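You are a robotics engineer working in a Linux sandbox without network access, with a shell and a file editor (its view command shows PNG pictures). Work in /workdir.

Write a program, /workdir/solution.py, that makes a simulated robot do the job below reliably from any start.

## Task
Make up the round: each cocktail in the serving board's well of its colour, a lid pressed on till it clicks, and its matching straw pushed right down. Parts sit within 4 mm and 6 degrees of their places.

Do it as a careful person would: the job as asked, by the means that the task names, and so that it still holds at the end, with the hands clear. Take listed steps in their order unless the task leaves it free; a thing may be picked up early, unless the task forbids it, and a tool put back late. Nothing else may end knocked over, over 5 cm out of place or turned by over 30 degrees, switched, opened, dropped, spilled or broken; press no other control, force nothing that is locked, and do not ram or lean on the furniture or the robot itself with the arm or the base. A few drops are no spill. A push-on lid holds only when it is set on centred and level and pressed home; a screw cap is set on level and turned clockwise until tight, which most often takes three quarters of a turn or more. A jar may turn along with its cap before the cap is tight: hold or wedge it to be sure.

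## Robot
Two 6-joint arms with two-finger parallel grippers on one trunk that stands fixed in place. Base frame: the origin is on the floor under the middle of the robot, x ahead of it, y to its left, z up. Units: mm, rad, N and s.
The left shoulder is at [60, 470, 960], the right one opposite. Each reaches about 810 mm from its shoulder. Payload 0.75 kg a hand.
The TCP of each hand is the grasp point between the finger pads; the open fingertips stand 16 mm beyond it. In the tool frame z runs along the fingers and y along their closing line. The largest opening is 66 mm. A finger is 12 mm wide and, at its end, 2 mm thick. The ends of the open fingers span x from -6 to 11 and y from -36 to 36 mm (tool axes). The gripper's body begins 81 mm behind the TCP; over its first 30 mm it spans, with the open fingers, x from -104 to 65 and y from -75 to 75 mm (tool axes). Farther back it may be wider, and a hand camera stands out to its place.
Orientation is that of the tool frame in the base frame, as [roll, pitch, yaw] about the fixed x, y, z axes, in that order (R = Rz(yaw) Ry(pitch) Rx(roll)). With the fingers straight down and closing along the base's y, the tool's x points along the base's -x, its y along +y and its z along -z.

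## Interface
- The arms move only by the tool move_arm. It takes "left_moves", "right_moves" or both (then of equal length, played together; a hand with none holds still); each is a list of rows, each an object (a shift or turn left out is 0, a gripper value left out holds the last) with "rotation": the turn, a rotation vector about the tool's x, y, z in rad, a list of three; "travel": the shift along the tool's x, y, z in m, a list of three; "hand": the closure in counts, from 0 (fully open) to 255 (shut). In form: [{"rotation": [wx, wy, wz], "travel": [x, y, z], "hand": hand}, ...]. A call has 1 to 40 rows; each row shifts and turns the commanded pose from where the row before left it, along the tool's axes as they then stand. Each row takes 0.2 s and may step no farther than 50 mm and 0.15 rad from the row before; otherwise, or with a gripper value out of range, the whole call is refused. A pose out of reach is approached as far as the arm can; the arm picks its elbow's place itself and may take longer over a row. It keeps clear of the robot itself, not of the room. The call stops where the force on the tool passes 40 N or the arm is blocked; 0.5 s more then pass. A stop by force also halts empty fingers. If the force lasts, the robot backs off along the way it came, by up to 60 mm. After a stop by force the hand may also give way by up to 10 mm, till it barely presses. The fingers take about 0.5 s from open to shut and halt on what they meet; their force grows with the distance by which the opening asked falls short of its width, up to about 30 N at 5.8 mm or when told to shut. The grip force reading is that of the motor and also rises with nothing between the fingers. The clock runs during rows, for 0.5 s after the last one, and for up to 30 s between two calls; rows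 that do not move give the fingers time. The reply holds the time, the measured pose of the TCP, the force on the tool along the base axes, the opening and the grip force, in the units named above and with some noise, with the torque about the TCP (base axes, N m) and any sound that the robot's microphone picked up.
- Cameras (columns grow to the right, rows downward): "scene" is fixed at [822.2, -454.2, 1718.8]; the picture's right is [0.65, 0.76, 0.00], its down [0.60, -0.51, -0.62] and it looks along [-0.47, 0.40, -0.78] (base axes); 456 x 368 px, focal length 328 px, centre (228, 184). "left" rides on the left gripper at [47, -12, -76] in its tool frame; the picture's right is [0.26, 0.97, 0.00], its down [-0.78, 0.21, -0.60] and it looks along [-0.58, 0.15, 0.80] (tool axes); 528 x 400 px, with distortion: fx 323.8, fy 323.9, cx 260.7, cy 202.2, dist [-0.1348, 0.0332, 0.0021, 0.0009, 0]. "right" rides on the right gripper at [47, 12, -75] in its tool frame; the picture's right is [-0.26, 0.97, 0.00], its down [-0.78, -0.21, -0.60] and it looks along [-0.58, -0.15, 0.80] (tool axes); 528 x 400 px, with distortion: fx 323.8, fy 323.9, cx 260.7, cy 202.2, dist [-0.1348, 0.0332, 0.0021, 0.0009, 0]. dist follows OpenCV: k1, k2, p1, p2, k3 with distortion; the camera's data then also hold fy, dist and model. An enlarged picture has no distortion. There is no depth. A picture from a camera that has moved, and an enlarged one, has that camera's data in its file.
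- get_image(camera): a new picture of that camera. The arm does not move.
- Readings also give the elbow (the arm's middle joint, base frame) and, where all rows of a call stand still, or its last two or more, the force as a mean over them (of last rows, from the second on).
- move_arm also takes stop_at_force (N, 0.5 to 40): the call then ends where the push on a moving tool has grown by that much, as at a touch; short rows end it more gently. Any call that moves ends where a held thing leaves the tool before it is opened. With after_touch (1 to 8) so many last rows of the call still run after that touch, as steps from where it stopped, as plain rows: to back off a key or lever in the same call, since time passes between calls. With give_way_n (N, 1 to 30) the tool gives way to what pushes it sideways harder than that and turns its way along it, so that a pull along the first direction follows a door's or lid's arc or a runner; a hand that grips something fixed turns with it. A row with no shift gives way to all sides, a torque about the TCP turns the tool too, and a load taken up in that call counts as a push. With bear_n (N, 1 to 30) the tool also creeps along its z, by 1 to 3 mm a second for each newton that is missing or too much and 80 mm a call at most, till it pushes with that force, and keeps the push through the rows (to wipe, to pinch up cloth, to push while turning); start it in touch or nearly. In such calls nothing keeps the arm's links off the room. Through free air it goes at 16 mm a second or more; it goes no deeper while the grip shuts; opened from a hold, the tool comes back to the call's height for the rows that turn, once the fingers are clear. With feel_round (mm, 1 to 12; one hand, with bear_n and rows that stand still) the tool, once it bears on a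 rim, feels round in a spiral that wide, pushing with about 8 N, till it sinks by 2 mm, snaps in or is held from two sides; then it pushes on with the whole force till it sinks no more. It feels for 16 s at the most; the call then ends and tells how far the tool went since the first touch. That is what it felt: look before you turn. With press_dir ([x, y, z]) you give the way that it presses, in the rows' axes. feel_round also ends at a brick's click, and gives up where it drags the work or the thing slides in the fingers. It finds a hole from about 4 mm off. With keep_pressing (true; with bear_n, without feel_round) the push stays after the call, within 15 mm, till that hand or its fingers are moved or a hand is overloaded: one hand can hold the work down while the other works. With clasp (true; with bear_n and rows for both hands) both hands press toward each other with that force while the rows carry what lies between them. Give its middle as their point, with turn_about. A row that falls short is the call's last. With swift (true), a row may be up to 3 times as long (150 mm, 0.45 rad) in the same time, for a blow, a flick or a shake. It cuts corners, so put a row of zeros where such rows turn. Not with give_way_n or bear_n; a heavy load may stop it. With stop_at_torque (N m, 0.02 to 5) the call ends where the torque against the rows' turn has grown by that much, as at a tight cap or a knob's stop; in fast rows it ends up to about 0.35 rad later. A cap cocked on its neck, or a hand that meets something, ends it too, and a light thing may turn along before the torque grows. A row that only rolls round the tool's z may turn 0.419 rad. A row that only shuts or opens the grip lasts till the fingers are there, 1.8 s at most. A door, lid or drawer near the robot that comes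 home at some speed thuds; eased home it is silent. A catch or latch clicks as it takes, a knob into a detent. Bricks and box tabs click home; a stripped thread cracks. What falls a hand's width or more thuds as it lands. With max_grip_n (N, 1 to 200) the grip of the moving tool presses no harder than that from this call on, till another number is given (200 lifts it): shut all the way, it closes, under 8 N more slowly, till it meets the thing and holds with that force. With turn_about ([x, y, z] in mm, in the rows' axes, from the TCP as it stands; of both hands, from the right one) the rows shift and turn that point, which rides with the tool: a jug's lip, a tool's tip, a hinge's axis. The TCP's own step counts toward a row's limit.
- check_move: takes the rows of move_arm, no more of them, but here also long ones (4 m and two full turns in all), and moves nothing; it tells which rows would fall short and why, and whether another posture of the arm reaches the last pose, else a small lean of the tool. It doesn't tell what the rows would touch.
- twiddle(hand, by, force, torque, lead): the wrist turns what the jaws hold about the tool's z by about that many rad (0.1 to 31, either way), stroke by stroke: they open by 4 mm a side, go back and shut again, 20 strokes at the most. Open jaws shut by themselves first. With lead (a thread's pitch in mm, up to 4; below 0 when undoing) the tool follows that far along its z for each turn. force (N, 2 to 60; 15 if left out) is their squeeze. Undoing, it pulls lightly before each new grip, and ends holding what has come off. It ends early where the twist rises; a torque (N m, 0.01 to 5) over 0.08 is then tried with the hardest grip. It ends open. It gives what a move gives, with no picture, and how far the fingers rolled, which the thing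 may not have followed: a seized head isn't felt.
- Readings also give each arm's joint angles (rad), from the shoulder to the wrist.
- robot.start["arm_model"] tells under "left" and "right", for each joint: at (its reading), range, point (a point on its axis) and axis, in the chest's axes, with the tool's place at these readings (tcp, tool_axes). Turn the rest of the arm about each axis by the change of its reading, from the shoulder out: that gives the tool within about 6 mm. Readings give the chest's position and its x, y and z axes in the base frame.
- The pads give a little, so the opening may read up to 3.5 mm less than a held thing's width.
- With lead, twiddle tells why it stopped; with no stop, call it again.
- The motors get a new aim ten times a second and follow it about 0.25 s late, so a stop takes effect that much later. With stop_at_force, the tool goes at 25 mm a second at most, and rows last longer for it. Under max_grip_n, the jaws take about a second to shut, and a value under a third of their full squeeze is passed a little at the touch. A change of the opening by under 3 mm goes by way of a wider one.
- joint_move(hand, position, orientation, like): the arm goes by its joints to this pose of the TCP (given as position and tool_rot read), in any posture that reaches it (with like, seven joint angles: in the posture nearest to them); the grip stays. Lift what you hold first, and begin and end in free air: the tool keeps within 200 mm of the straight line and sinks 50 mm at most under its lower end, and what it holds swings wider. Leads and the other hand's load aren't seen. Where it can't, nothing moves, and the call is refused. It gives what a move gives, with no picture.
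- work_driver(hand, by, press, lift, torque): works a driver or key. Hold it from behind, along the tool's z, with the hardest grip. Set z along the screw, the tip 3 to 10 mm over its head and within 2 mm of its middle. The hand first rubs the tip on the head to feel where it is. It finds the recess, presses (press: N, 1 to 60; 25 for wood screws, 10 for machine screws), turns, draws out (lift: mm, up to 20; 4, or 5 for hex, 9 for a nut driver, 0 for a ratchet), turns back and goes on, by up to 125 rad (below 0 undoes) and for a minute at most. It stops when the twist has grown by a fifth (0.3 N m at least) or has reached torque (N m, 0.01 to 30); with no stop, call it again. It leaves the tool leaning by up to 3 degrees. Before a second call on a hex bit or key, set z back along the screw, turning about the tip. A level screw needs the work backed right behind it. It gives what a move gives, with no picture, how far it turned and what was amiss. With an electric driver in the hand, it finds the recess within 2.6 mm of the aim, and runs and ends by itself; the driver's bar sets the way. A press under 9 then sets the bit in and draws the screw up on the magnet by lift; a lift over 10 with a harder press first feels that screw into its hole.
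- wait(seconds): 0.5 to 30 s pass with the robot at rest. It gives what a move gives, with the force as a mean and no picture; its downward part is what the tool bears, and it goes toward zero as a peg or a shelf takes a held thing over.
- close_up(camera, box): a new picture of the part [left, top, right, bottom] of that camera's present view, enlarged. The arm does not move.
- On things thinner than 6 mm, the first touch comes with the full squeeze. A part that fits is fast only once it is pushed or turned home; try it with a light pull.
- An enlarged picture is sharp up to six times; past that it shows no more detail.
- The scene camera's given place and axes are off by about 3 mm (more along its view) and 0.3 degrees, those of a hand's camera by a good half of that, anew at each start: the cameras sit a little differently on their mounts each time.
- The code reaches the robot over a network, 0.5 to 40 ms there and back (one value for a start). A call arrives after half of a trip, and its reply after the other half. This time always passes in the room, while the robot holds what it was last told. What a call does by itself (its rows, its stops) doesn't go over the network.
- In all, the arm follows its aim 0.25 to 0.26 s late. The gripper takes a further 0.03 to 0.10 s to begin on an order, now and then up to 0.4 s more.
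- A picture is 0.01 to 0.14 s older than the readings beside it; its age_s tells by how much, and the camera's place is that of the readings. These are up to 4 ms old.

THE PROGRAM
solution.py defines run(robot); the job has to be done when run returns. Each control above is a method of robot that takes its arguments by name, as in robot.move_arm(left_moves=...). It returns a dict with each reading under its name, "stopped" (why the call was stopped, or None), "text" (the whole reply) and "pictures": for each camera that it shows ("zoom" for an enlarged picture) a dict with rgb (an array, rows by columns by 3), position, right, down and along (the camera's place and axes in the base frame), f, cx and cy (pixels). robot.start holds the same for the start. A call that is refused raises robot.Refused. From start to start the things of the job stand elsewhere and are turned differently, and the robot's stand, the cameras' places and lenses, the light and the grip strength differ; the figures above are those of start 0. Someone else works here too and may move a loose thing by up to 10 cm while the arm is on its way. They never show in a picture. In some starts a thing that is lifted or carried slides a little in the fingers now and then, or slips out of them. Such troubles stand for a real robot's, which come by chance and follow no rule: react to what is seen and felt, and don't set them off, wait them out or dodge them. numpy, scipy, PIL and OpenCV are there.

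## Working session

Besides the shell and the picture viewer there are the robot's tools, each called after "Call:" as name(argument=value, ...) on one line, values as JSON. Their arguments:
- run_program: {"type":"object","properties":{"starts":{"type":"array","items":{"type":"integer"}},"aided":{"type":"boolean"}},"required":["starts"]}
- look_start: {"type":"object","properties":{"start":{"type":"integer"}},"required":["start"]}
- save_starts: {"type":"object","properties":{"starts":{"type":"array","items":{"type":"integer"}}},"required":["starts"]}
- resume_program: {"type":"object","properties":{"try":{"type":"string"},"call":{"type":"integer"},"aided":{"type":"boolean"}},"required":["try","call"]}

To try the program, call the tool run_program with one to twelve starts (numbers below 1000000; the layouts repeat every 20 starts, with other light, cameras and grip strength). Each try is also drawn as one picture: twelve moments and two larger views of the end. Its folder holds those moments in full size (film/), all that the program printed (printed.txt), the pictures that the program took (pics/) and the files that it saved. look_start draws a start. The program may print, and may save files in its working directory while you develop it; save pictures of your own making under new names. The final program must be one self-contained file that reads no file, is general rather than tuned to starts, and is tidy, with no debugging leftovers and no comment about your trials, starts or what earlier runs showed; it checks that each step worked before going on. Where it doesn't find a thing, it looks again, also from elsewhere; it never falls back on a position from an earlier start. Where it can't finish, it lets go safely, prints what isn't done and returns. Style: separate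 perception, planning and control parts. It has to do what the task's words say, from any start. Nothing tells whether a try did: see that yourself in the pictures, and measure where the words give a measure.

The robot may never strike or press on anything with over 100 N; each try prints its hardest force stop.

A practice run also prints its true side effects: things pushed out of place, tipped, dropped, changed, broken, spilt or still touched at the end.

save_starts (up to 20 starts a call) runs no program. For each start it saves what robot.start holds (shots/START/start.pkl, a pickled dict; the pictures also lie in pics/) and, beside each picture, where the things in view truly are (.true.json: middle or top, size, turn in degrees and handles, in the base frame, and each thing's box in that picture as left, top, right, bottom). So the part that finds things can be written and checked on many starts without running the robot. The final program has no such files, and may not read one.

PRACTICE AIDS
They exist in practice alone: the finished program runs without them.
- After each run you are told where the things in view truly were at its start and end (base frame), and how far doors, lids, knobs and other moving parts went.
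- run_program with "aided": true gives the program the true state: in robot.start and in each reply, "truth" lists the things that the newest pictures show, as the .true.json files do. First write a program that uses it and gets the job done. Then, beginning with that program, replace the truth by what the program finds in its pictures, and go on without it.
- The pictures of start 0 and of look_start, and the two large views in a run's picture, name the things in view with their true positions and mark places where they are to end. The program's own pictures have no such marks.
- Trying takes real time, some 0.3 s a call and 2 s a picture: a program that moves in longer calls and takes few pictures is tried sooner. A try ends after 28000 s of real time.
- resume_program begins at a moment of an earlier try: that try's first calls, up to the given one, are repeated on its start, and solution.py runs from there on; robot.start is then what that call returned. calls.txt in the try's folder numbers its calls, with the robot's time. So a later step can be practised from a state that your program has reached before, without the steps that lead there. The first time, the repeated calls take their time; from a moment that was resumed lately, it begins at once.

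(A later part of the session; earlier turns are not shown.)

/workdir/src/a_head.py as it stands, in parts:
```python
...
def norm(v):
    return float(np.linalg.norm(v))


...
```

```bash
cd /workdir; cat dev/util.py dev/kin.py dev/explib.py dev/cal2.py dev/fing.py dev/j2.py dev/j3.py; cat solution.py
```

```text
import sys,pickle,json;sys.path.insert(0,'/workdir/dev')
from sol import *
np.set_printoptions(precision=1,suppress=True,linewidth=220)
def rd(r,s): return Pose(r[s+'_position'],Rotation.from_euler('xyz',r[s+'_tool_rot']).as_matrix())
def draw(fit,view,k=2,things=None):
    im=cv2.resize(view.rgb,None,fx=k,fy=k,interpolation=cv2.INTER_CUBIC)
    for s in fit.sights([view],things):
        m,c=s.measure(3)
        for p,a,b in zip(s.pixels,m,c):
            cv2.circle(im,tuple(int(v*16) for v in p*k-.5),int(16*max(1,k*.6)),(0,255,0) if abs(a)<1.2 and b>.3 else (255,0,255),-1,cv2.LINE_AA,4)
    return im
def mont(ims,n,f='view/a.png'):
    H=max(i.shape[0] for i in ims); W=max(i.shape[1] for i in ims)
    o=np.zeros((H*((len(ims)+n-1)//n),W*n,3),np.uint8)
    for k,i in enumerate(ims): o[k//n*H:k//n*H+i.shape[0],k%n*W:k%n*W+i.shape[1]]=i
    cv2.imwrite('/workdir/'+f,o[...,::-1])
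def true_things(T):
    out=[]
    for t in T:
        n=t['name']
        if 'size' not in t: continue
        p=Pose(np.array(t['centre'])-[0,0,t['size'][2]/2],rotation([0,0,t['yaw']*DEG]))
        if n=='serving board': out.append(Board(p,('teal','yellow','red','purple')))
        elif n=='straw stand': out.append(Stand(p))
        elif n=='cup lid': out.append(Lid(p))
        elif n.endswith('cocktail'): out.append(Cup(p,n.split()[0]))
        elif n.endswith(' straw'): out.append(Straw(p,n.split()[0]))
    return out
def finger_balls(pose,gap=66):
    b=[]
    for s in(-1,1):
        for z in np.arange(12,-85,-6.):
            t=3+(16-z)*.14
            for x in (-1,1): b.append([2.5+x*(4+(16-z)*.06),s*(gap/2+t*.9),z,t+2])
    b=np.array(b);b[:,:3]=pose.apply(b[:,:3]);return b
import numpy as np
from scipy.spatial.transform import Rotation as Rot
def rpy(v): return Rot.from_euler('xyz',v).as_matrix()
def rv(w): return Rot.from_rotvec(w).as_matrix()
def lg(R): return Rot.from_matrix(R).as_rotvec()
class Chain:
    def __init__(s,start,side):
        m=start['arm_model'][side];k=[0,1,3,4,5,6];s.k=k
        C=np.array(start['chest axes']).T;c=np.array(start['chest position'])
        s.q0=np.array(m['at'])[k];s.P=np.array(m['point'])[k]@C.T+c;s.A=np.array(m['axis'])[k]@C.T
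        s.A/=np.linalg.norm(s.A,axis=1)[:,None]
        s.p=C@m['tcp']+c;s.R=Rot.from_matrix(C@np.array(m['tool_axes']).T).as_matrix()
    def fk(s,q,full=False):
        R=np.eye(3);t=np.zeros(3);P=[];A=[]
        for i in range(6):
            P.append(R@s.P[i]+t);A.append(R@s.A[i])
            Q=rv(s.A[i]*(q[i]-s.q0[i]));t=t+R@(s.P[i]-Q@s.P[i]);R=R@Q
        p=R@s.p+t
        if full:
            P=np.array(P);A=np.array(A)
            return p,R@s.R,np.vstack([np.cross(A,p-P).T,A.T]),P,A
        return p,R@s.R
    def ik(s,p,R,q):
        q=np.array(q,float)
        for i in range(30):
            a,B,J,_,_=s.fk(q,True);e=np.r_[p-a,lg(R@B.T)]
            d=np.linalg.solve(J,e);q+=d*min(1,.3/max(abs(d).max(),1e-9))
            if abs(d).max()<1e-7:break
        return q
import numpy as np, pickle, math, time
from scipy.spatial.transform import Rotation as Rot
def rpy(v): return Rot.from_euler('xyz',v).as_matrix()
def hand_rot(az,tilt):
    """fingers lean outward by tilt toward azimuth az"""
    R0=np.diag([-1.,1,-1])
    return Rot.from_euler('z',az).as_matrix()@Rot.from_euler('y',-tilt).as_matrix()@R0
def proj(p,X):
    d=np.array(X,float)-p['position']
    z=d@p['along']
    return p['cx']+p['f']*(d@p['right'])/z,p['cy']+p['f']*(d@p['down'])/z
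LOG=[]
class Arm:
    def __init__(s,robot,side):
        s.r=robot;s.side=side;s.last=robot.start
        s.p=np.array(s.last[side+'_position'],float);s.R=hand_rot(0,0);s.hand=0
        s.sh=np.array([60,470 if side=='left' else -470,960.])
    def az(s,p): return math.atan2(p[1]-s.sh[1],p[0]-s.sh[0])
    def go(s,p=None,R=None,hand=None,step=35,rstep=.12,rest=1,tag='',**kw):
        p=s.p if p is None else np.array(p,float);R=s.R if R is None else R
        if hand is not None:s.hand=hand
        w=Rot.from_matrix(s.R.T@R).as_rotvec()
        n=max(1,math.ceil(np.linalg.norm(p-s.p)/step),math.ceil(np.linalg.norm(w)/rstep))
        rows=[];Rc=s.R
        for i in range(n):
            rows.append(dict(rotation=(w/n).tolist(),travel=(Rc.T@(p-s.p)/n/1000).tolist(),hand=s.hand))
            Rc=Rc@Rot.from_rotvec(w/n).as_matrix()
        rows+=[dict(hand=s.hand)]*rest
        r=s.r.move_arm(**{s.side+'_moves':rows},**kw)
        s.p=p;s.R=R;s.last=r
        pm=np.array(r[s.side+'_position']);Rm=rpy(r[s.side+'_tool_rot'])
        print(f"{tag} t{r['clock']:.1f} cmd{np.round(p,1)} d{np.round(pm-p,1)} dr{np.round(np.degrees(Rot.from_matrix(Rm@R.T).as_rotvec()),1)} F{r[s.side+'_ft_force']} gap{r[s.side+'_finger_gap']} {r['stopped'] or ''}")
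        LOG.append(dict(kind='move',tag=tag,side=s.side,p=p,R=R,r=r))
        return r
    def pic(s,tag=''):
        r=s.r.get_image(camera=s.side)
        LOG.append(dict(kind='pic',tag=tag,side=s.side,p=s.p,R=s.R,r=r,last=s.last))
        return r
def zoom(robot,X,half,tag='',cam='scene',p=None):
    p=p or robot.start['pictures']['scene']
    u,v=proj(p,X);H,W=p['rgb'].shape[:2];h=half*H/W
    u=min(max(u,half),W-half);v=min(max(v,h),H-h)
    r=robot.close_up(camera=cam,box=[float(u-half),float(v-h),float(u+half),float(v+h)])
    LOG.append(dict(kind='zoom',tag=tag,r=r));return r
def save(robot): pickle.dump(dict(start=robot.start,log=LOG),open('log.pkl','wb'))
def thing(r,n): return [t for t in r['truth'] if t['name']==n]
from util import *
from kin import Chain
from scipy.optimize import least_squares
L=pickle.load(open('runs/005_start0/log.pkl','rb'));D=pickle.load(open('dev/cal0.pkl','rb'))
for s in SIDES:
  C=Chain(L['start'],s);d=[e for e in D if e['side']==s and e['tag']!='hys']
  if s=='left': del d[11]
  for mode in ('off','off+flex','off+flex+cam'):
    A=[];b=[]
    for e in d:
        p,R,J,P,Ax=C.fk(e['q'],True)
        coms=[((P[1]+P[2])/2,.8,1),((P[2]+P[4])/2,.75,3),(P[4]+(p-P[4])*.4,.9,5)]
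        tau=np.array([sum(np.cross(c-P[j],[0,0,-9.81*m])@Ax[j]/1000 for c,m,k in coms if k>=j) for j in range(6)])
        cam=np.zeros((6,6));cam[:3,:3]=R;cam[3:,3:]=R
        w=np.zeros((6,3));w[0,0]=w[1,1]=1;w[5,2]=1;w[:3,2]=np.cross(UP,p-[468,7,0])
        M=np.hstack([J,J*tau,cam,w]);W=1/np.maximum(e['spread'],[.3]*3+[.001]*3)
        A.append(M*W[:,None]);b.append(e['read'].step_to(e['true'])*W);e['M']=M
    sg=np.r_[[.05]*6,[.01 if 'flex' in mode else 1e-9]*6,[2 if 'cam' in mode else 1e-9]*3,[.003 if 'cam' in mode else 1e-9]*3,.4,.4,.005]
    A=np.vstack(A);b=np.concatenate(b);x=np.linalg.solve(A.T@A+np.diag(sg**-2.),A.T@b)
    r=np.array([e['read'].step_to(e['true'])-e['M']@x for e in d])
    np.set_printoptions(precision=2)
    print(s,mode,'rms',r[:,:3].std(0),r[:,3:].std(0)/DEG,'off',x[:6]/DEG,'flex',x[6:12]*1e3,'cam',x[12:15],x[15:18]/DEG)
for k in range(20):
    st=pickle.load(open(f'shots/{k}/start.pkl','rb'))
    o=[]
    for s in SIDES:
        r=rd(st,s);v=View(st['pictures'][s],Mount(r),r);o.append(f"{np.round(v.offset.pos,1)} {v.offset.axis} f{v.focal[0]} {v.centre} {v.size} k{None if v.dist is None else v.dist[0]}")
    if k<8:print(k,*o)
from util import *
import sol, shape
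st=pickle.load(open('shots/1/start.pkl','rb'))
V=[]
for k in range(20):
    st=pickle.load(open(f'shots/{k}/start.pkl','rb'))
    for s in SIDES:
        r=rd(st,s);V.append(View(st['pictures'][s],Mount(Pose([0,0,0])),r))
def ray(v,p):
    q=cv2.undistortPoints(np.array([[p]],float),np.array([[v.focal[0],0,v.centre[0]],[0,v.focal[1],v.centre[1]],[0,0,1]]),np.array(v.dist))[0,0]
    return v.camera.rot@np.r_[q,1]
v=V[6]
def at(p,z): d=ray(v,p);return v.camera.pos+d*(z-v.camera.pos[2])/d[2]

def fit_far(A,l1,z):
    n=np.cross(ray(v,l1[0]),ray(v,l1[1]));return n
E=np.array(FINGER_CORNERS,float)
def far(l1,l2,c,z):
    n1=np.cross(ray(v,l1[0]),ray(v,l1[1]))*[1,-1,1];n2=np.cross(ray(v,l2[0]),ray(v,l2[1]))
    return np.linalg.solve([n1,n2,[0,0,1]],[n1@c,n2@c,z])
E[0]=far(((145,100),(0,113)),((370,155),(500,229)),E[1],-14);E[3]=far(((151,131),(36,350)),((352,177),(379,300)),E[2],-30);print(E)
names=['e00','e01','e10','e11','e12','e20','e30','e31']
shape.getp=lambda n:E[int(n[1]),int(n[2])]
def setp(n,x):E[int(n[1]),int(n[2])]=x
shape.setp=setp;sol.FINGER_CORNERS=E
fits=[]
for v in V:
    v.mount.pivot=v.offset.pos
    f=Fit([v],[Fingers(Pose([0,0,0]))],{v.mount:slack(1.2,lean=.15*DEG)});f.refine((22,18,14,12,9,6,4,3));fits.append(f)
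for rep in range(3):
    shape.adjust(fits,names,4)
    d=np.array([np.r_[f.views[0].mount.middle-f.views[0].offset.pos,rotation_vector(f.views[0].mount.pose.rot)/DEG] for f in fits])
    m=d.mean(0)[:3]*[1,0,0];E-=m
    for f in fits:f.views[0].mount.pose.pos-=m
np.set_printoptions(precision=2)
print(E.round(2).tolist())
print(d[::2].mean(0),d[1::2].mean(0),d.std(0),fits[0].spread[V[0].mount]);print(np.array([f.match()[0] for f in fits]))
mont([draw(f,f.views[0],1) for f in fits[:6]],3)
import sys,pickle;sys.path.insert(0,'dev')
from kin import *
np.set_printoptions(precision=2,suppress=True,linewidth=200)
L=pickle.load(open('runs/005_start0/log.pkl','rb'))
for s in('right','left'):
    c=Chain(L['start'],s);n=0;lastq=None
    for e in L['log']:
        if e['kind']!='move' or e['side']!=s:continue
        r=e['r']
        if 'out of reach' in r['text']:break
        q=np.array(r[s+'_joint angles'])[c.k];p=np.array(r[s+'_position']);R=rpy(r[s+'_tool_rot'])
        qm=c.ik(p,R,q);qc=c.ik(e['p'],e['R'],q);J=c.fk(qm,True)[2]
        F=np.array(r.get(s+'_mean force',r[s+'_ft_force']))
        tau=J.T@np.r_[F/1000,r[s+'_moment']]
        print(s[0],'c-m',np.round((qc-qm)*1e3,1),'tau',-tau,'dq',np.round((qm-(qm if lastq is None else lastq))*1e3));lastq=qm
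import pickle,numpy as np
np.set_printoptions(precision=0,suppress=True,linewidth=250)
for d in('006_start0','006_start3'):
    o=pickle.load(open(f'runs/{d}/id.pkl','rb'))
    for part in(o[:37],o[37:]):
        e=np.array([a-b for a,b,_,_ in part])*1e3
        print(d,np.degrees(part[0][1]))
        for j in range(6):print(j,' '.join(f'{v:3.0f}' for v in e[:,j]))
import numpy as np, pickle, math, time
from scipy.spatial.transform import Rotation as Rot
def rpy(v): return Rot.from_euler('xyz',v).as_matrix()
def hand_rot(az,tilt):
    """fingers lean outward by tilt toward azimuth az"""
    R0=np.diag([-1.,1,-1])
    return Rot.from_euler('z',az).as_matrix()@Rot.from_euler('y',-tilt).as_matrix()@R0
def proj(p,X):
    d=np.array(X,float)-p['position']
    z=d@p['along']
    return p['cx']+p['f']*(d@p['right'])/z,p['cy']+p['f']*(d@p['down'])/z
LOG=[]
class Arm:
    def __init__(s,robot,side):
        s.r=robot;s.side=side;s.last=robot.start
        s.p=np.array(s.last[side+'_position'],float);s.R=hand_rot(0,0);s.hand=0
        s.sh=np.array([60,470 if side=='left' else -470,960.])
    def az(s,p): return math.atan2(p[1]-s.sh[1],p[0]-s.sh[0])
    def go(s,p=None,R=None,hand=None,step=35,rstep=.12,rest=1,tag='',**kw):
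        p=s.p if p is None else np.array(p,float);R=s.R if R is None else R
        if hand is not None:s.hand=hand
        w=Rot.from_matrix(s.R.T@R).as_rotvec()
        n=max(1,math.ceil(np.linalg.norm(p-s.p)/step),math.ceil(np.linalg.norm(w)/rstep))
        rows=[];Rc=s.R
        for i in range(n):
            rows.append(dict(rotation=(w/n).tolist(),travel=(Rc.T@(p-s.p)/n/1000).tolist(),hand=s.hand))
            Rc=Rc@Rot.from_rotvec(w/n).as_matrix()
        rows+=[dict(hand=s.hand)]*rest
        r=s.r.move_arm(**{s.side+'_moves':rows},**kw)
        s.p=p;s.R=R;s.last=r
        pm=np.array(r[s.side+'_position']);Rm=rpy(r[s.side+'_tool_rot'])
        print(f"{tag} t{r['clock']:.1f} cmd{np.round(p,1)} d{np.round(pm-p,1)} dr{np.round(np.degrees(Rot.from_matrix(Rm@R.T).as_rotvec()),1)} F{r[s.side+'_ft_force']} gap{r[s.side+'_finger_gap']} {r['stopped'] or ''}")
        LOG.append(dict(kind='move',tag=tag,side=s.side,p=p,R=R,r=r))
        return r
    def pic(s,tag=''):
        r=s.r.get_image(camera=s.side)
        LOG.append(dict(kind='pic',tag=tag,side=s.side,p=s.p,R=s.R,r=r,last=s.last))
        return r
def zoom(robot,X,half,tag='',cam='scene',p=None):
    p=p or robot.start['pictures']['scene']
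    u,v=proj(p,X);H,W=p['rgb'].shape[:2];h=half*H/W
    u=min(max(u,half),W-half);v=min(max(v,h),H-h)
    r=robot.close_up(camera=cam,box=[float(u-half),float(v-h),float(u+half),float(v+h)])
    LOG.append(dict(kind='zoom',tag=tag,r=r));return r
def save(robot): pickle.dump(dict(start=robot.start,log=LOG),open('log.pkl','wb'))
def thing(r,n): return [t for t in r['truth'] if t['name']==n]
import numpy as np
from scipy.spatial.transform import Rotation as Rot
def rpy(v): return Rot.from_euler('xyz',v).as_matrix()
def rv(w): return Rot.from_rotvec(w).as_matrix()
def lg(R): return Rot.from_matrix(R).as_rotvec()
class Chain:
    def __init__(s,start,side):
        m=start['arm_model'][side];k=[0,1,3,4,5,6];s.k=k
        C=np.array(start['chest axes']).T;c=np.array(start['chest position'])
        s.q0=np.array(m['at'])[k];s.P=np.array(m['point'])[k]@C.T+c;s.A=np.array(m['axis'])[k]@C.T
        s.A/=np.linalg.norm(s.A,axis=1)[:,None]
        s.p=C@m['tcp']+c;s.R=Rot.from_matrix(C@np.array(m['tool_axes']).T).as_matrix()
    def fk(s,q,full=False):
        R=np.eye(3);t=np.zeros(3);P=[];A=[]
        for i in range(6):
            P.append(R@s.P[i]+t);A.append(R@s.A[i])
            Q=rv(s.A[i]*(q[i]-s.q0[i]));t=t+R@(s.P[i]-Q@s.P[i]);R=R@Q
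        p=R@s.p+t
        if full:
            P=np.array(P);A=np.array(A)
            return p,R@s.R,np.vstack([np.cross(A,p-P).T,A.T]),P,A
        return p,R@s.R
    def ik(s,p,R,q):
        q=np.array(q,float)
        for i in range(30):
            a,B,J,_,_=s.fk(q,True);e=np.r_[p-a,lg(R@B.T)]
            d=np.linalg.solve(J,e);q+=d*min(1,.3/max(abs(d).max(),1e-9))
            if abs(d).max()<1e-7:break
        return q
def run(robot):
    s=robot.start;out=[]
    b=np.array(thing(s,'serving board')[0]['centre'])
    L=Arm(robot,'left');L.go([300,450,1150],hand_rot(0,0),tag='L')
    A=Arm(robot,'right');c=Chain(s,'right')
    def meas(r): return c.ik(np.array(r['right_position']),rpy(r['right_tool_rot']),np.array(r['right_joint angles'])[c.k])
    for p,t,daz in (([380,-300,1060],.3,0),([470,60,1000],.85,0.1)):
        r=A.go(p,hand_rot(A.az(p)+daz,t),tag='post',rest=2)
        qc=c.ik(A.p,A.R,meas(r))
        for step,n in ((.005,9),(-.005,14),(.005,10),(-.04,1),(0,1),(.04,1),(0,1)):
            for i in range(n):
                qc=qc+step*np.array([1,1,1,1,1,1.]);P,R=c.fk(qc)
                r=A.go(P,R,tag='id',rest=0,step=20);out.append((qc.copy(),meas(r),r['right_ft_force'],r['right_moment']))
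    p=np.array([b[0]-10,b[1]+0,1000.]);A.go(p,hand_rot(A.az(p),.6),hand=255,rest=3)
    p=b+[-36,0,60.];r=A.go(p,tag='pre',rest=2)
    for i in range(20):
        r=A.go(A.p+[0,0,-4],tag='down',rest=2)
        print('   pos',r['right_position'],r['right_mean force'],r['right_moment'],np.round((c.ik(A.p,A.R,meas(r))-meas(r))*1e3,1))
        if r['stopped'] or r['right_mean force'][2]>25:break
    A.go(A.p+[0,0,100],tag='up')
    A.go(p,tag='pre',rest=2)
    r=A.go(A.p+[0,0,-70],tag='touch',step=3,rest=0,stop_at_force=6);print(r['text'].split('right_joint')[0][-420:],r['stopped'])
    for i in range(4): r=A.go(A.p+[0,0,5],tag='up',rest=2);print('   pos',r['right_position'],r['right_mean force'])
    A.go(A.p+[0,0,100],tag='up')
    pickle.dump(out,open('id.pkl','wb'));save(robot)
```

View /workdir/start0/pics/000_scene.png

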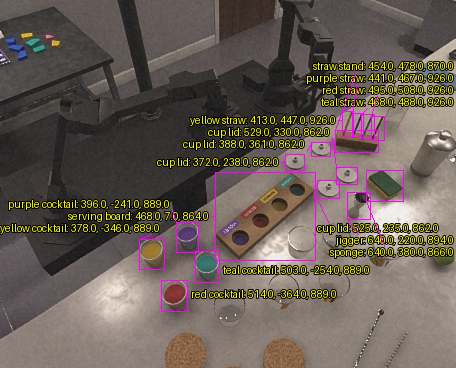

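```bash
cd /workdir; ls runs/005_start0/pics | grep png | tr '\n' ' '; cat dev/mont.py; python - <<'E'
import pickle
L=pickle.load(open('runs/005_start0/log.pkl','rb'))
for i,e in enumerate(L['log']):
    if e['kind']!='move': print(i,e['kind'],e['tag'],e.get('side'),end=' | ')
print()
print(L['start']['truth'])
print(L['start']['arm_model']['right'])
E
```

```text
000_left.png 000_right.png 000_scene.png 003_right.png 006_right.png 008_right.png 010_right.png 012_right.png 015_right.png 017_right.png 019_right.png 022_right.png 024_right.png 026_right.png 029_right.png 031_right.png 034_right.png 036_right.png 038_right.png 041_right.png 043_right.png 045_right.png 048_right.png 050_right.png 052_right.png 055_right.png 057_right.png 061_right.png 062_zoom.png 064_right.png 065_zoom.png 067_right.png 068_zoom.png 073_left.png 075_left.png 078_left.png 080_left.png 082_left.png 084_left.png 087_left.png 089_left.png 091_left.png 094_left.png 096_left.png 098_left.png 101_left.png 103_left.png 105_left.png 108_left.png 110_left.png 112_left.png 114_left.png 117_left.png 119_left.png 121_left.png 124_left.png 126_left.png 129_left.png 130_zoom.png 133_left.png 134_zoom.png 136_left.png 137_zoom.png 141_left.png 143_left.png import sys, cv2, numpy as np
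out=sys.argv[1]; n=int(sys.argv[2]); fs=sys.argv[3:]
ims=[cv2.imread(f) for f in fs]
H=max(i.shape[0] for i in ims); W=max(i.shape[1] for i in ims)
o=np.zeros((H*((len(ims)+n-1)//n),W*n,3),np.uint8)
for k,(i,f) in enumerate(zip(ims,fs)):
    i=i.copy(); cv2.putText(i,f.split('/')[-1][:-4],(3,14),0,0.45,(0,255,255),1)
    o[k//n*H:k//n*H+i.shape[0],k%n*W:k%n*W+i.shape[1]]=i
cv2.imwrite(out,o)
2 pic cal right | 4 pic cal right | 6 pic cal right | 8 pic cal right | 10 pic cal right | 12 pic cal right | 14 pic cal right | 16 pic cal right | 18 pic cal right | 20 pic cal right | 22 pic cal right | 24 pic cal right | 26 pic cal right | 28 pic cal right | 30 pic hys right | 32 pic hys right | 34 pic hys right | 36 pic hys right | 38 pic hys right | 40 pic hys right | 42 pic hys right | 44 pic hys right | 46 pic roll right | 48 pic roll right | 51 pic cup right | 52 zoom cupz None | 54 pic cup right | 55 zoom cupz None | 57 pic cup right | 58 zoom cupz None | 62 pic cal left | 64 pic cal left | 66 pic cal left | 68 pic cal left | 70 pic cal left | 72 pic cal left | 74 pic cal left | 76 pic cal left | 78 pic cal left | 80 pic cal left | 82 pic cal left | 84 pic cal left | 86 pic cal left | 88 pic cal left | 90 pic hys left | 92 pic hys left | 94 pic hys left | 96 pic hys left | 98 pic hys left | 100 pic hys left | 102 pic hys left | 104 pic hys left | 106 pic roll left | 108 pic roll left | 111 pic lid left | 112 zoom lidz None | 114 pic lid left | 115 zoom lidz None | 117 pic lid left | 118 zoom lidz None | 121 pic straw left | 123 pic straw left | 
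[{'name': 'serving board', 'centre': [468.0, 7.0, 864.0], 'size': [344.0, 100.0, 28.0], 'yaw': -87.0, 'tilt': 0, 'foot_top_z': [850.0, 878.0]}, {'name': 'teal cocktail', 'centre': [503.0, -254.0, 889.0], 'size': [60.0, 60.0, 78.0], 'yaw': 7.0, 'tilt': 0, 'foot_top_z': [850.0, 928.0]}, {'name': 'teal straw', 'centre': [468.0, 488.0, 926.0], 'size': [8.0, 8.0, 140.0], 'yaw': -53.0, 'tilt': 0, 'foot_top_z': [856.0, 996.0]}, {'name': 'yellow cocktail', 'centre': [378.0, -346.0, 889.0], 'size': [60.0, 60.0, 78.0], 'yaw': -48.0, 'tilt': 0, 'foot_top_z': [850.0, 928.0]}, {'name': 'yellow straw', 'centre': [413.0, 447.0, 926.0], 'size': [8.0, 8.0, 140.0], 'yaw': -53.0, 'tilt': 0, 'foot_top_z': [856.0, 996.0]}, {'name': 'red cocktail', 'centre': [514.0, -364.0, 889.0], 'size': [60.0, 60.0, 78.0], 'yaw': -159.0, 'tilt': 0, 'foot_top_z': [850.0, 928.0]}, {'name': 'red straw', 'centre': [495.0, 508.0, 926.0], 'size': [8.0, 8.0, 140.0], 'yaw': -53.0, 'tilt': 0, 'foot_top_z': [856.0, 996.0]}, {'name': 'purple cocktail', 'centre': [396.0, -241.0, 889.0], 'size': [60.0, 60.0, 78.0], 'yaw': 33.0, 'tilt': 0, 'foot_top_z': [850.0, 928.0]}, {'name': 'purple straw', 'centre': [441.0, 467.0, 926.0], 'size': [8.0, 8.0, 140.0], 'yaw': -53.0, 'tilt': 0, 'foot_top_z': [856.0, 996.0]}, {'name': 'cup lid', 'centre': [372.0, 238.0, 862.0], 'size': [68.0, 68.0, 24.0], 'yaw': -78.0, 'tilt': 0, 'foot_top_z': [850.0, 874.0]}, {'name': 'cup lid', 'centre': [388.0, 361.0, 862.0], 'size': [68.0, 68.0, 24.0], 'yaw': -96.0, 'tilt': 0, 'foot_top_z': [850.0, 874.0]}, {'name': 'cup lid', 'centre': [525.0, 235.0, 862.0], 'size': [68.0, 68.0, 24.0], 'yaw': 84.0, 'tilt': 0, 'foot_top_z': [850.0, 874.0]}, {'name': 'cup lid', 'centre': [529.0, 330.0, 862.0], 'size': [68.0, 68.0, 24.0], 'yaw': 104.0, 'tilt': 0, 'foot_top_z':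 [850.0, 874.0]}, {'name': 'straw stand', 'centre': [454.0, 478.0, 870.0], 'size': [144.0, 44.0, 40.0], 'yaw': 37.0, 'tilt': 0, 'foot_top_z': [850.0, 890.0]}, {'name': 'jigger', 'centre': [640.0, 220.0, 894.0], 'size': [44.0, 42.0, 88.0], 'yaw': -90.0, 'tilt': 0, 'foot_top_z': [850.0, 938.0]}, {'name': 'sponge', 'centre': [640.0, 380.0, 866.0], 'corners': [[689.0, 402.0, 853.0], [601.0, 417.0, 853.0], [591.0, 358.0, 867.0], [679.0, 343.0, 879.0]], 'top_z': 882.0}]
{'at': [1.07826, 0.44593, 0.0, 0.92136, 0.00052, 1.79176, 1.07268], 'range': [[-3.05433, 3.05433], [-1.81514, 1.22173], [0.0, 0.0], [0.03491, 3.10669], [-3.05433, 3.05433], [-1.8326, 2.19911], [-3.05433, 3.05433]], 'point': [[60.0, -470.0, -48.1], [60.0, -470.0, 0.0], [60.0, -470.0, 0.0], [146.6, -308.6, 245.0], [239.2, -136.0, 285.4], [285.5, -49.7, 305.6], [284.6, -51.3, 200.9]], 'axis': [[0.0, 0.0, 1.0], [-0.8812, 0.4728, 0.0], [0.0, 0.0, 0.0], [-0.8812, 0.4728, 0.0], [0.4631, 0.863, 0.2021], [-0.8812, 0.4727, 0.0005], [-0.0087, -0.0152, -0.9998]], 'slides': [False, False, False, False, False, False, False], 'tcp': [283.8, -52.8, 105.9], 'tool_axes': [[-1.0, -0.0049, 0.008], [-0.005, 0.9999, -0.0152], [-0.0079, -0.0152, -0.9999]]}
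```

```bash
cd /workdir; cat runs/006_start0/printed.txt | tail -60; ls runs/006_start0; head -20 runs/006_start0/calls.txt
```

```text
down t69.2 cmd[432.   7. 916.] d[-0.4 -2.4 -2.7] dr[-0.9  0.9  0.2] F[2.3, 3.0, 1.1] gap0.0 
   pos [431.6, 4.6, 913.3] [3.25, 3.71, 1.3] [-0.09, 0.18, -0.04] [  4.5  -5.3   8.3 -14.4 -24.6  17.2]
down t70.3 cmd[432.   7. 912.] d[ 0.1 -1.4  0.7] dr[-0.5  0.8  0.3] F[1.4, 3.7, 2.3] gap0.0 
   pos [432.1, 5.6, 912.7] [2.22, 2.17, 2.15] [-0.12, 0.17, -0.04] [  4.8  -1.8  11.5 -17.9 -24.2  20.4]
down t71.5 cmd[432.   7. 908.] d[ 0.5 -1.1  3.6] dr[-0.3  0.6  0.3] F[1.5, 0.7, 3.3] gap0.0 
   pos [432.5, 5.9, 911.6] [1.27, 1.24, 2.92] [-0.15, 0.2, -0.03] [  5.    2.4  12.5 -18.2 -24.4  21. ]
down t72.6 cmd[432.   7. 904.] d[-0.7 -1.4  2.5] dr[-0.4  0.6  0.2] F[0.6, 0.7, 3.1] gap0.0 
   pos [431.3, 5.6, 906.5] [1.02, 0.99, 2.84] [-0.12, 0.13, -0.02] [  3.3   3.6   7.4 -15.9 -22.5  16.9]
down t73.7 cmd[432.   7. 900.] d[-0.7 -1.   4.2] dr[-0.4  0.6  0.2] F[1.4, 1.4, 3.2] gap0.0 
   pos [431.3, 6.0, 904.2] [1.42, 1.2, 2.62] [-0.15, 0.18, 0.01] [  2.8   4.9  11.2 -15.8 -27.6  16.6]
down t74.9 cmd[432.   7. 896.] d[-0.7 -1.2  3.1] dr[-0.4  0.6  0.2] F[1.7, 1.4, 2.2] gap0.0 
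   pos [431.3, 5.8, 899.1] [1.41, 1.58, 2.53] [-0.11, 0.15, -0.03] [  3.    4.1   8.7 -16.2 -24.3  17.2]
down t76.0 cmd[432.   7. 892.] d[-0.8 -1.3  4.7] dr[-0.2  0.5  0.2] F[0.8, 1.2, 4.8] gap0.0 
   pos [431.2, 5.7, 896.7] [1.54, 1.69, 4.37] [-0.14, 0.18, -0.02] [  3.    8.5   5.2 -16.1 -21.1  17.1]
down t77.1 cmd[432.   7. 888.] d[-0.3 -0.5  8.4] dr[0.  0.3 0.2] F[-1.1, -2.0, 6.5] gap0.0 
   pos [431.7, 6.5, 896.4] [-0.49, -1.77, 6.09] [-0.13, 0.18, -0.04] [  2.5  12.6   9.3 -14.7 -24.4  15. ]
down t78.2 cmd[432.   7. 884.] d[ 0.7  0.9 12.7] dr[0.4 0.  0.2] F[-0.5, -1.8, 8.5] gap0.0 
   pos [432.7, 7.9, 896.7] [-0.63, -1.11, 8.44] [-0.16, 0.2, 0.01] [  2.5  16.2  15.1 -15.6 -25.8  16.9]
down t79.4 cmd[432.   7. 880.] d[ 1.6  1.9 16.7] dr[ 0.9 -0.5  0.2] F[1.2, 0.5, 13.3] gap0.0 
   pos [433.6, 8.9, 896.7] [0.42, -0.07, 12.6] [-0.11, 0.17, 0.0] [  2.1  22.6  12.9 -12.5 -17.1  14.1]
down t80.5 cmd[432.   7. 876.] d[ 2.4  3.  20.4] dr[ 1.3 -0.7  0.2] F[-0.4, -1.9, 13.9] gap0.0 
   pos [434.4, 10.0, 896.4] [-0.08, -1.19, 13.75] [-0.18, 0.17, -0.05] [  2.1  26.3  16.8 -13.1 -17.6  14.1]
down t81.6 cmd[432.   7. 872.] d[ 3.2  4.2 24.3] dr[ 1.7 -1.   0.2] F[-1.4, -2.4, 16.4] gap0.0 
   pos [435.2, 11.2, 896.3] [-0.46, -1.61, 16.31] [-0.2, 0.16, -0.01] [  2.2  30.9  19.  -14.8 -15.4  15.8]
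down t82.8 cmd[432.   7. 868.] d[ 3.7  4.7 28.4] dr[ 2.  -1.2  0.2] F[-1.0, -2.3, 19.9] gap0.0 
   pos [435.7, 11.7, 896.4] [-1.0, -1.43, 18.49] [-0.19, 0.2, -0.04] [  2.3  37.1  20.3 -14.9 -16.9  16.2]
down t83.9 cmd[432.   7. 864.] d[ 4.2  5.6 32.2] dr[ 2.1 -1.8  0.4] F[-3.1, -3.9, 20.7] gap0.0 
   pos [436.2, 12.6, 896.2] [-2.77, -3.72, 20.02] [-0.19, 0.21, -0.02] [  0.3  42.9  19.9  -3.8 -13.6  10.7]
down t85.0 cmd[432.   7. 860.] d[ 5.   6.4 36.3] dr[ 2.5 -2.2  0.4] F[-2.8, -4.0, 23.2] gap0.0 
   pos [437.0, 13.4, 896.3] [-2.41, -3.54, 22.05] [-0.2, 0.21, -0.03] [  0.5  48.9  20.2  -3.5 -10.9  10.7]
down t86.1 cmd[432.   7. 856.] d[ 5.7  7.7 40.1] dr[ 2.9 -2.5  0.4] F[-3.1, -4.7, 24.0] gap0.0 
   pos [437.7, 14.7, 896.1] [-2.98, -4.16, 23.7] [-0.16, 0.16, -0.03] [ 0.2 53.5 21.9 -3.7 -8.2 11.6]
down t87.3 cmd[432.   7. 852.] d[ 6.4  8.4 44.1] dr[ 3.4 -2.9  0.4] F[-2.9, -5.8, 26.8] gap0.0 
   pos [438.4, 15.4, 896.1] [-3.47, -4.72, 26.21] [-0.19, 0.18, -0.06] [ 0.3 60.2 19.9 -3.  -3.  11.2]
up t88.6 cmd[432.   7. 952.] d[ -2.5  -4.2 -17.8] dr[-2.2  1.5 -0.1] F[0.4, -0.2, -3.8] gap0.0 
pre t89.7 cmd[432.   7. 924.] d[-1.1 -1.3  4.4] dr[-0.5  0.2  0.1] F[1.2, 0.5, 2.8] gap0.0 
touch t93.2 cmd[432.   7. 854.] d[ 0.3  1.  42.4] dr[ 0.2 -0.2  0.3] F[-1.6, -2.4, -0.2] gap0.0 stopped in row 15 (right hand): the force on the tool changed by as much as was asked; the commanded pose now lies on the row's line, as far along as the tool got
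ot: [-3.14, -0.012, 3.142]
left_ft_force: [-0.1, -0.2, 0.6]
left_moment: [0.0, 0.0, 0.03]
left_finger_gap: 65.9
left_grip_force: 0.1
left_joint angles: [0.08, -0.333, 0.0, 1.604, 0.002, 1.885, 0.08]
left_elbow: [18.0, 472.9, 1263.1]
right_position: [432.3, 8.0, 896.4]
right_tool_rot: [-3.14, 0.605, -2.26]
right_ft_force: [-1.6, -2.4, -0.2]
right_moment: [0.22, -0.1, 0.01]
right_finger_gap: 0.0
right_grip_force: 23.9
 stopped in row 15 (right hand): the force on the tool changed by as much as was asked; the commanded pose now lies on the row's line, as far along as the tool got
up t94.3 cmd[432.   7. 859.] d[-0.4  0.5 37.6] dr[-0.  -0.1  0.3] F[1.5, 2.2, -0.4] gap0.0 
   pos [431.6, 7.5, 896.6] [1.31, 1.92, -0.28]
up t95.4 cmd[432.   7. 864.] d[-1.6 -1.4 32.8] dr[-0.7  0.4  0.2] F[1.0, 0.1, -2.9] gap0.0 
   pos [430.4, 5.6, 896.8] [0.95, 0.61, -2.82]
up t96.5 cmd[432.   7. 869.] d[-2.1 -2.5 27.9] dr[-1.   0.6  0.2] F[0.2, 0.3, -4.2] gap0.0 
   pos [429.9, 4.5, 896.9] [0.79, 0.74, -4.33]
up t97.6 cmd[432.   7. 874.] d[-1.8 -2.5 27.4] dr[-1.2  0.7  0.2] F[0.6, 0.6, -5.2] gap0.0 
   pos [430.2, 4.5, 901.4] [0.58, 0.13, -4.78]
up t99.0 cmd[432.   7. 974.] d[ 0.  -1.  28.1] dr[-1.1  0.6 -0.1] F[0.4, -0.2, -3.7] gap0.0 
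calls.txt
film
film.png
id.pkl
log.pkl
pics
printed.txt
solution.py
1 1.9 s move_arm
2 4.5 s move_arm
3 5.2 s move_arm
4 6.1 s move_arm
5 6.8 s move_arm
6 7.6 s move_arm
7 8.3 s move_arm
8 9.0 s move_arm
9 9.8 s move_arm
10 10.5 s move_arm
11 11.2 s move_arm
12 11.9 s move_arm
13 12.7 s move_arm
14 13.4 s move_arm
15 14.1 s move_arm
16 14.8 s move_arm
17 15.6 s move_arm
18 16.4 s move_arm
19 17.1 s move_arm
20 17.8 s move_arm
```

```bash
cd /workdir; P=runs/005_start0/pics; python dev/mont.py view/a.png 3 $P/061_right.png $P/062_zoom.png $P/067_right.png $P/129_left.png $P/130_zoom.png $P/136_left.png $P/141_left.png $P/143_left.png $P/012_right.png
```

```text
(no output)
```

View /workdir/view/a.png

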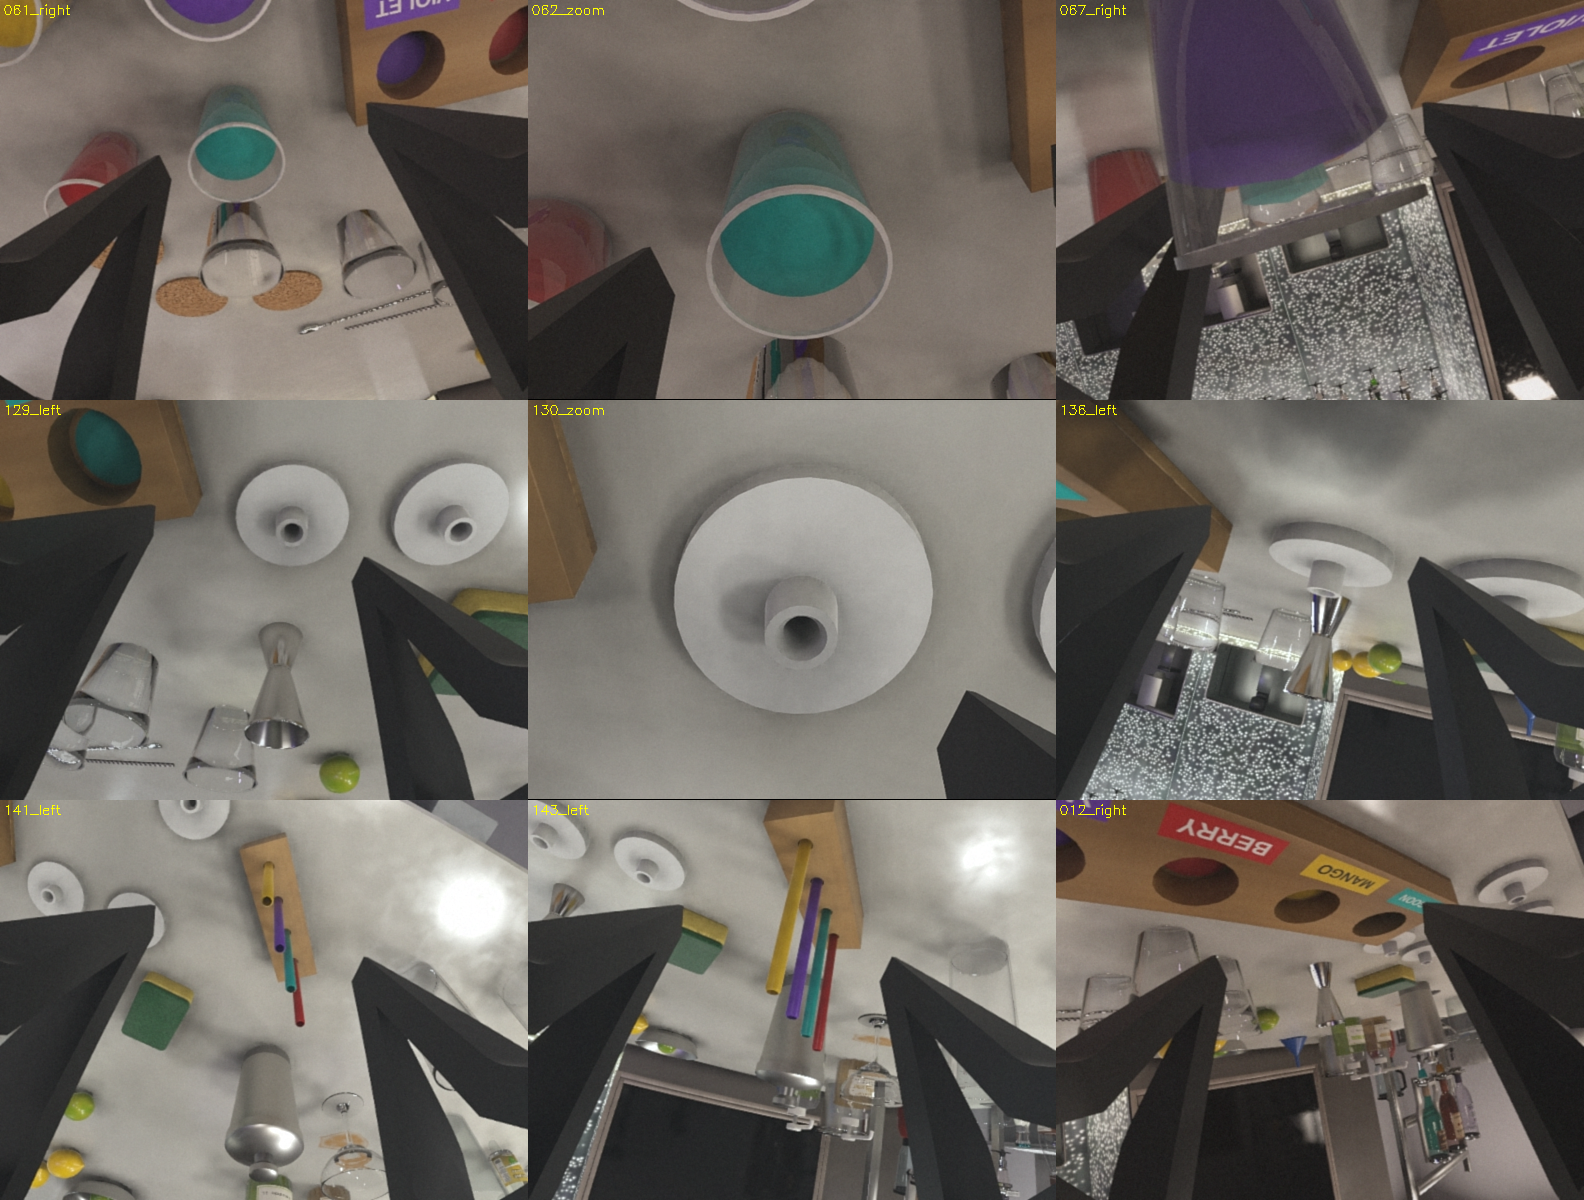

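```bash
cd /workdir; ls runs/004_start5/pics runs/003_start4/pics | grep png | tr '\n' ' '; python - <<'E'
import pickle,glob,json,numpy as np
for k in range(20):
    T={}
    for f in glob.glob(f'shots/{k}/pics/*.true.json'):
        d=json.load(open(f))
        for t in (d if isinstance(d,list) else d.get('things',[])):
            if 'centre' in t: T[(t['name'],tuple(t['centre']))]=t
    job=[t for t in T.values() if t['name'].endswith(('cocktail','lid','stand','board'))]
    oth=[t for t in T.values() if not t['name'].endswith(('cocktail','lid','stand','board','straw'))]
    b=[t for t in job if t['name'].endswith('board')][0]
    a=np.radians(b['yaw']);ex=np.array([np.cos(a),np.sin(a)]);ey=np.array([-ex[1],ex[0]])
    W=[np.array(b['centre'][:2])+ex*s*86.1+ey*11.2 for s in(-1.5,-.5,.5,1.5)]
    cups=np.array([t['centre'][:2] for t in job if t['name'].endswith('cocktail')]);lids=np.array([t['centre'][:2] for t in job if t['name'].endswith('lid')])
    dm=lambda P:int(min(np.linalg.norm(p-q) for i,p in enumerate(P) for q in P[:i]))
    print(k,'L',[int(np.linalg.norm(w-[60,470])) for w in W],'R',[int(np.linalg.norm(w-[60,-470])) for w in W],dm(cups),dm(lids),[(t['name'][:7],int(t['centre'][0]),int(t['centre'][1])) for t in oth][:6])
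E
```

```text
000_left.png 000_right.png 000_scene.png 001_zoom.png 002_zoom.png 003_zoom.png 004_zoom.png 000_left.png 000_right.png 000_scene.png 001_zoom.png 002_zoom.png 006_zoom.png 009_right.png 027_right.png 029_right.png 032_right.png 034_right.png 036_right.png 038_right.png 041_right.png 043_right.png 044_zoom.png 046_right.png 047_zoom.png 0 L [530, 591, 658, 728] R [733, 666, 605, 550] 106 95 [('jigger', 640, 220), ('sponge', 640, 380)]
1 L [621, 684, 752, 824] R [656, 593, 536, 488] 99 109 [('jigger', 640, 120), ('plastic', 615, -110)]
2 L [436, 497, 565, 638] R [734, 659, 587, 519] 106 123 [('coaster', 530, -370), ('plastic', 525, -230)]
3 L [509, 568, 634, 703] R [727, 656, 589, 528] 109 109 [('sponge', 590, 380)]
4 L [584, 638, 698, 763] R [698, 626, 559, 496] 99 109 [('plastic', 615, -60), ('jigger', 640, 170)]
5 L [577, 637, 704, 774] R [699, 633, 573, 519] 96 118 [('coaster', 630, -470), ('jigger', 640, 170)]
6 L [502, 569, 640, 714] R [653, 580, 511, 447] 93 103 [('jigger', 540, 170), ('sponge', 540, 330)]
7 L [477, 540, 609, 681] R [701, 627, 557, 492] 139 89 [('plastic', 565, -10), ('plastic', 620, 70)]
8 L [522, 592, 666, 742] R [638, 568, 504, 447] 135 93 [('plastic', 515, -60), ('jigger', 540, 170)]
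9 L [502, 560, 625, 694] R [737, 666, 599, 537] 94 111 [('jigger', 590, 220), ('plastic', 565, -10)]
10 L [545, 609, 678, 750] R [676, 608, 544, 487] 97 105 [('sponge', 590, 330), ('jigger', 590, 170)]
11 L [511, 582, 656, 732] R [639, 569, 504, 446] 95 123 [('jigger', 540, 170), ('plastic', 515, -60)]
12 L [538, 599, 665, 736] R [731, 665, 604, 550] 114 102 [('jigger', 640, 220), ('sponge', 640, 380)]
13 L [501, 569, 642, 717] R [647, 574, 506, 443] 99 101 [('plastic', 515, -60), ('jigger', 540, 170)]
14 L [605, 673, 744, 818] R [595, 528, 467, 414] 111 92 [('plastic', 565, -160), ('plastic', 620, -80)]
15 L [508, 572, 641, 714] R [630, 553, 479, 409] 100 99 [('plastic', 515, -60), ('plastic', 570, 20)]
16 L [428, 491, 560, 633] R [739, 666, 595, 529] 88 104 [('coaster', 530, -370), ('plastic', 525, -230), ('coaster', 660, -330)]
17 L [540, 611, 685, 762] R [604, 534, 468, 411] 100 97 [('plastic', 515, -110), ('jigger', 540, 120)]
18 L [453, 513, 581, 652] R [674, 594, 515, 440] 146 101 [('plastic', 515, -10), ('plastic', 570, 70), ('plastic', 580, -150)]
19 L [540, 614, 691, 770] R [592, 524, 462, 409] 96 107 [('plastic', 515, -110), ('plastic', 580, -250), ('plastic', 570, -30)]
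```

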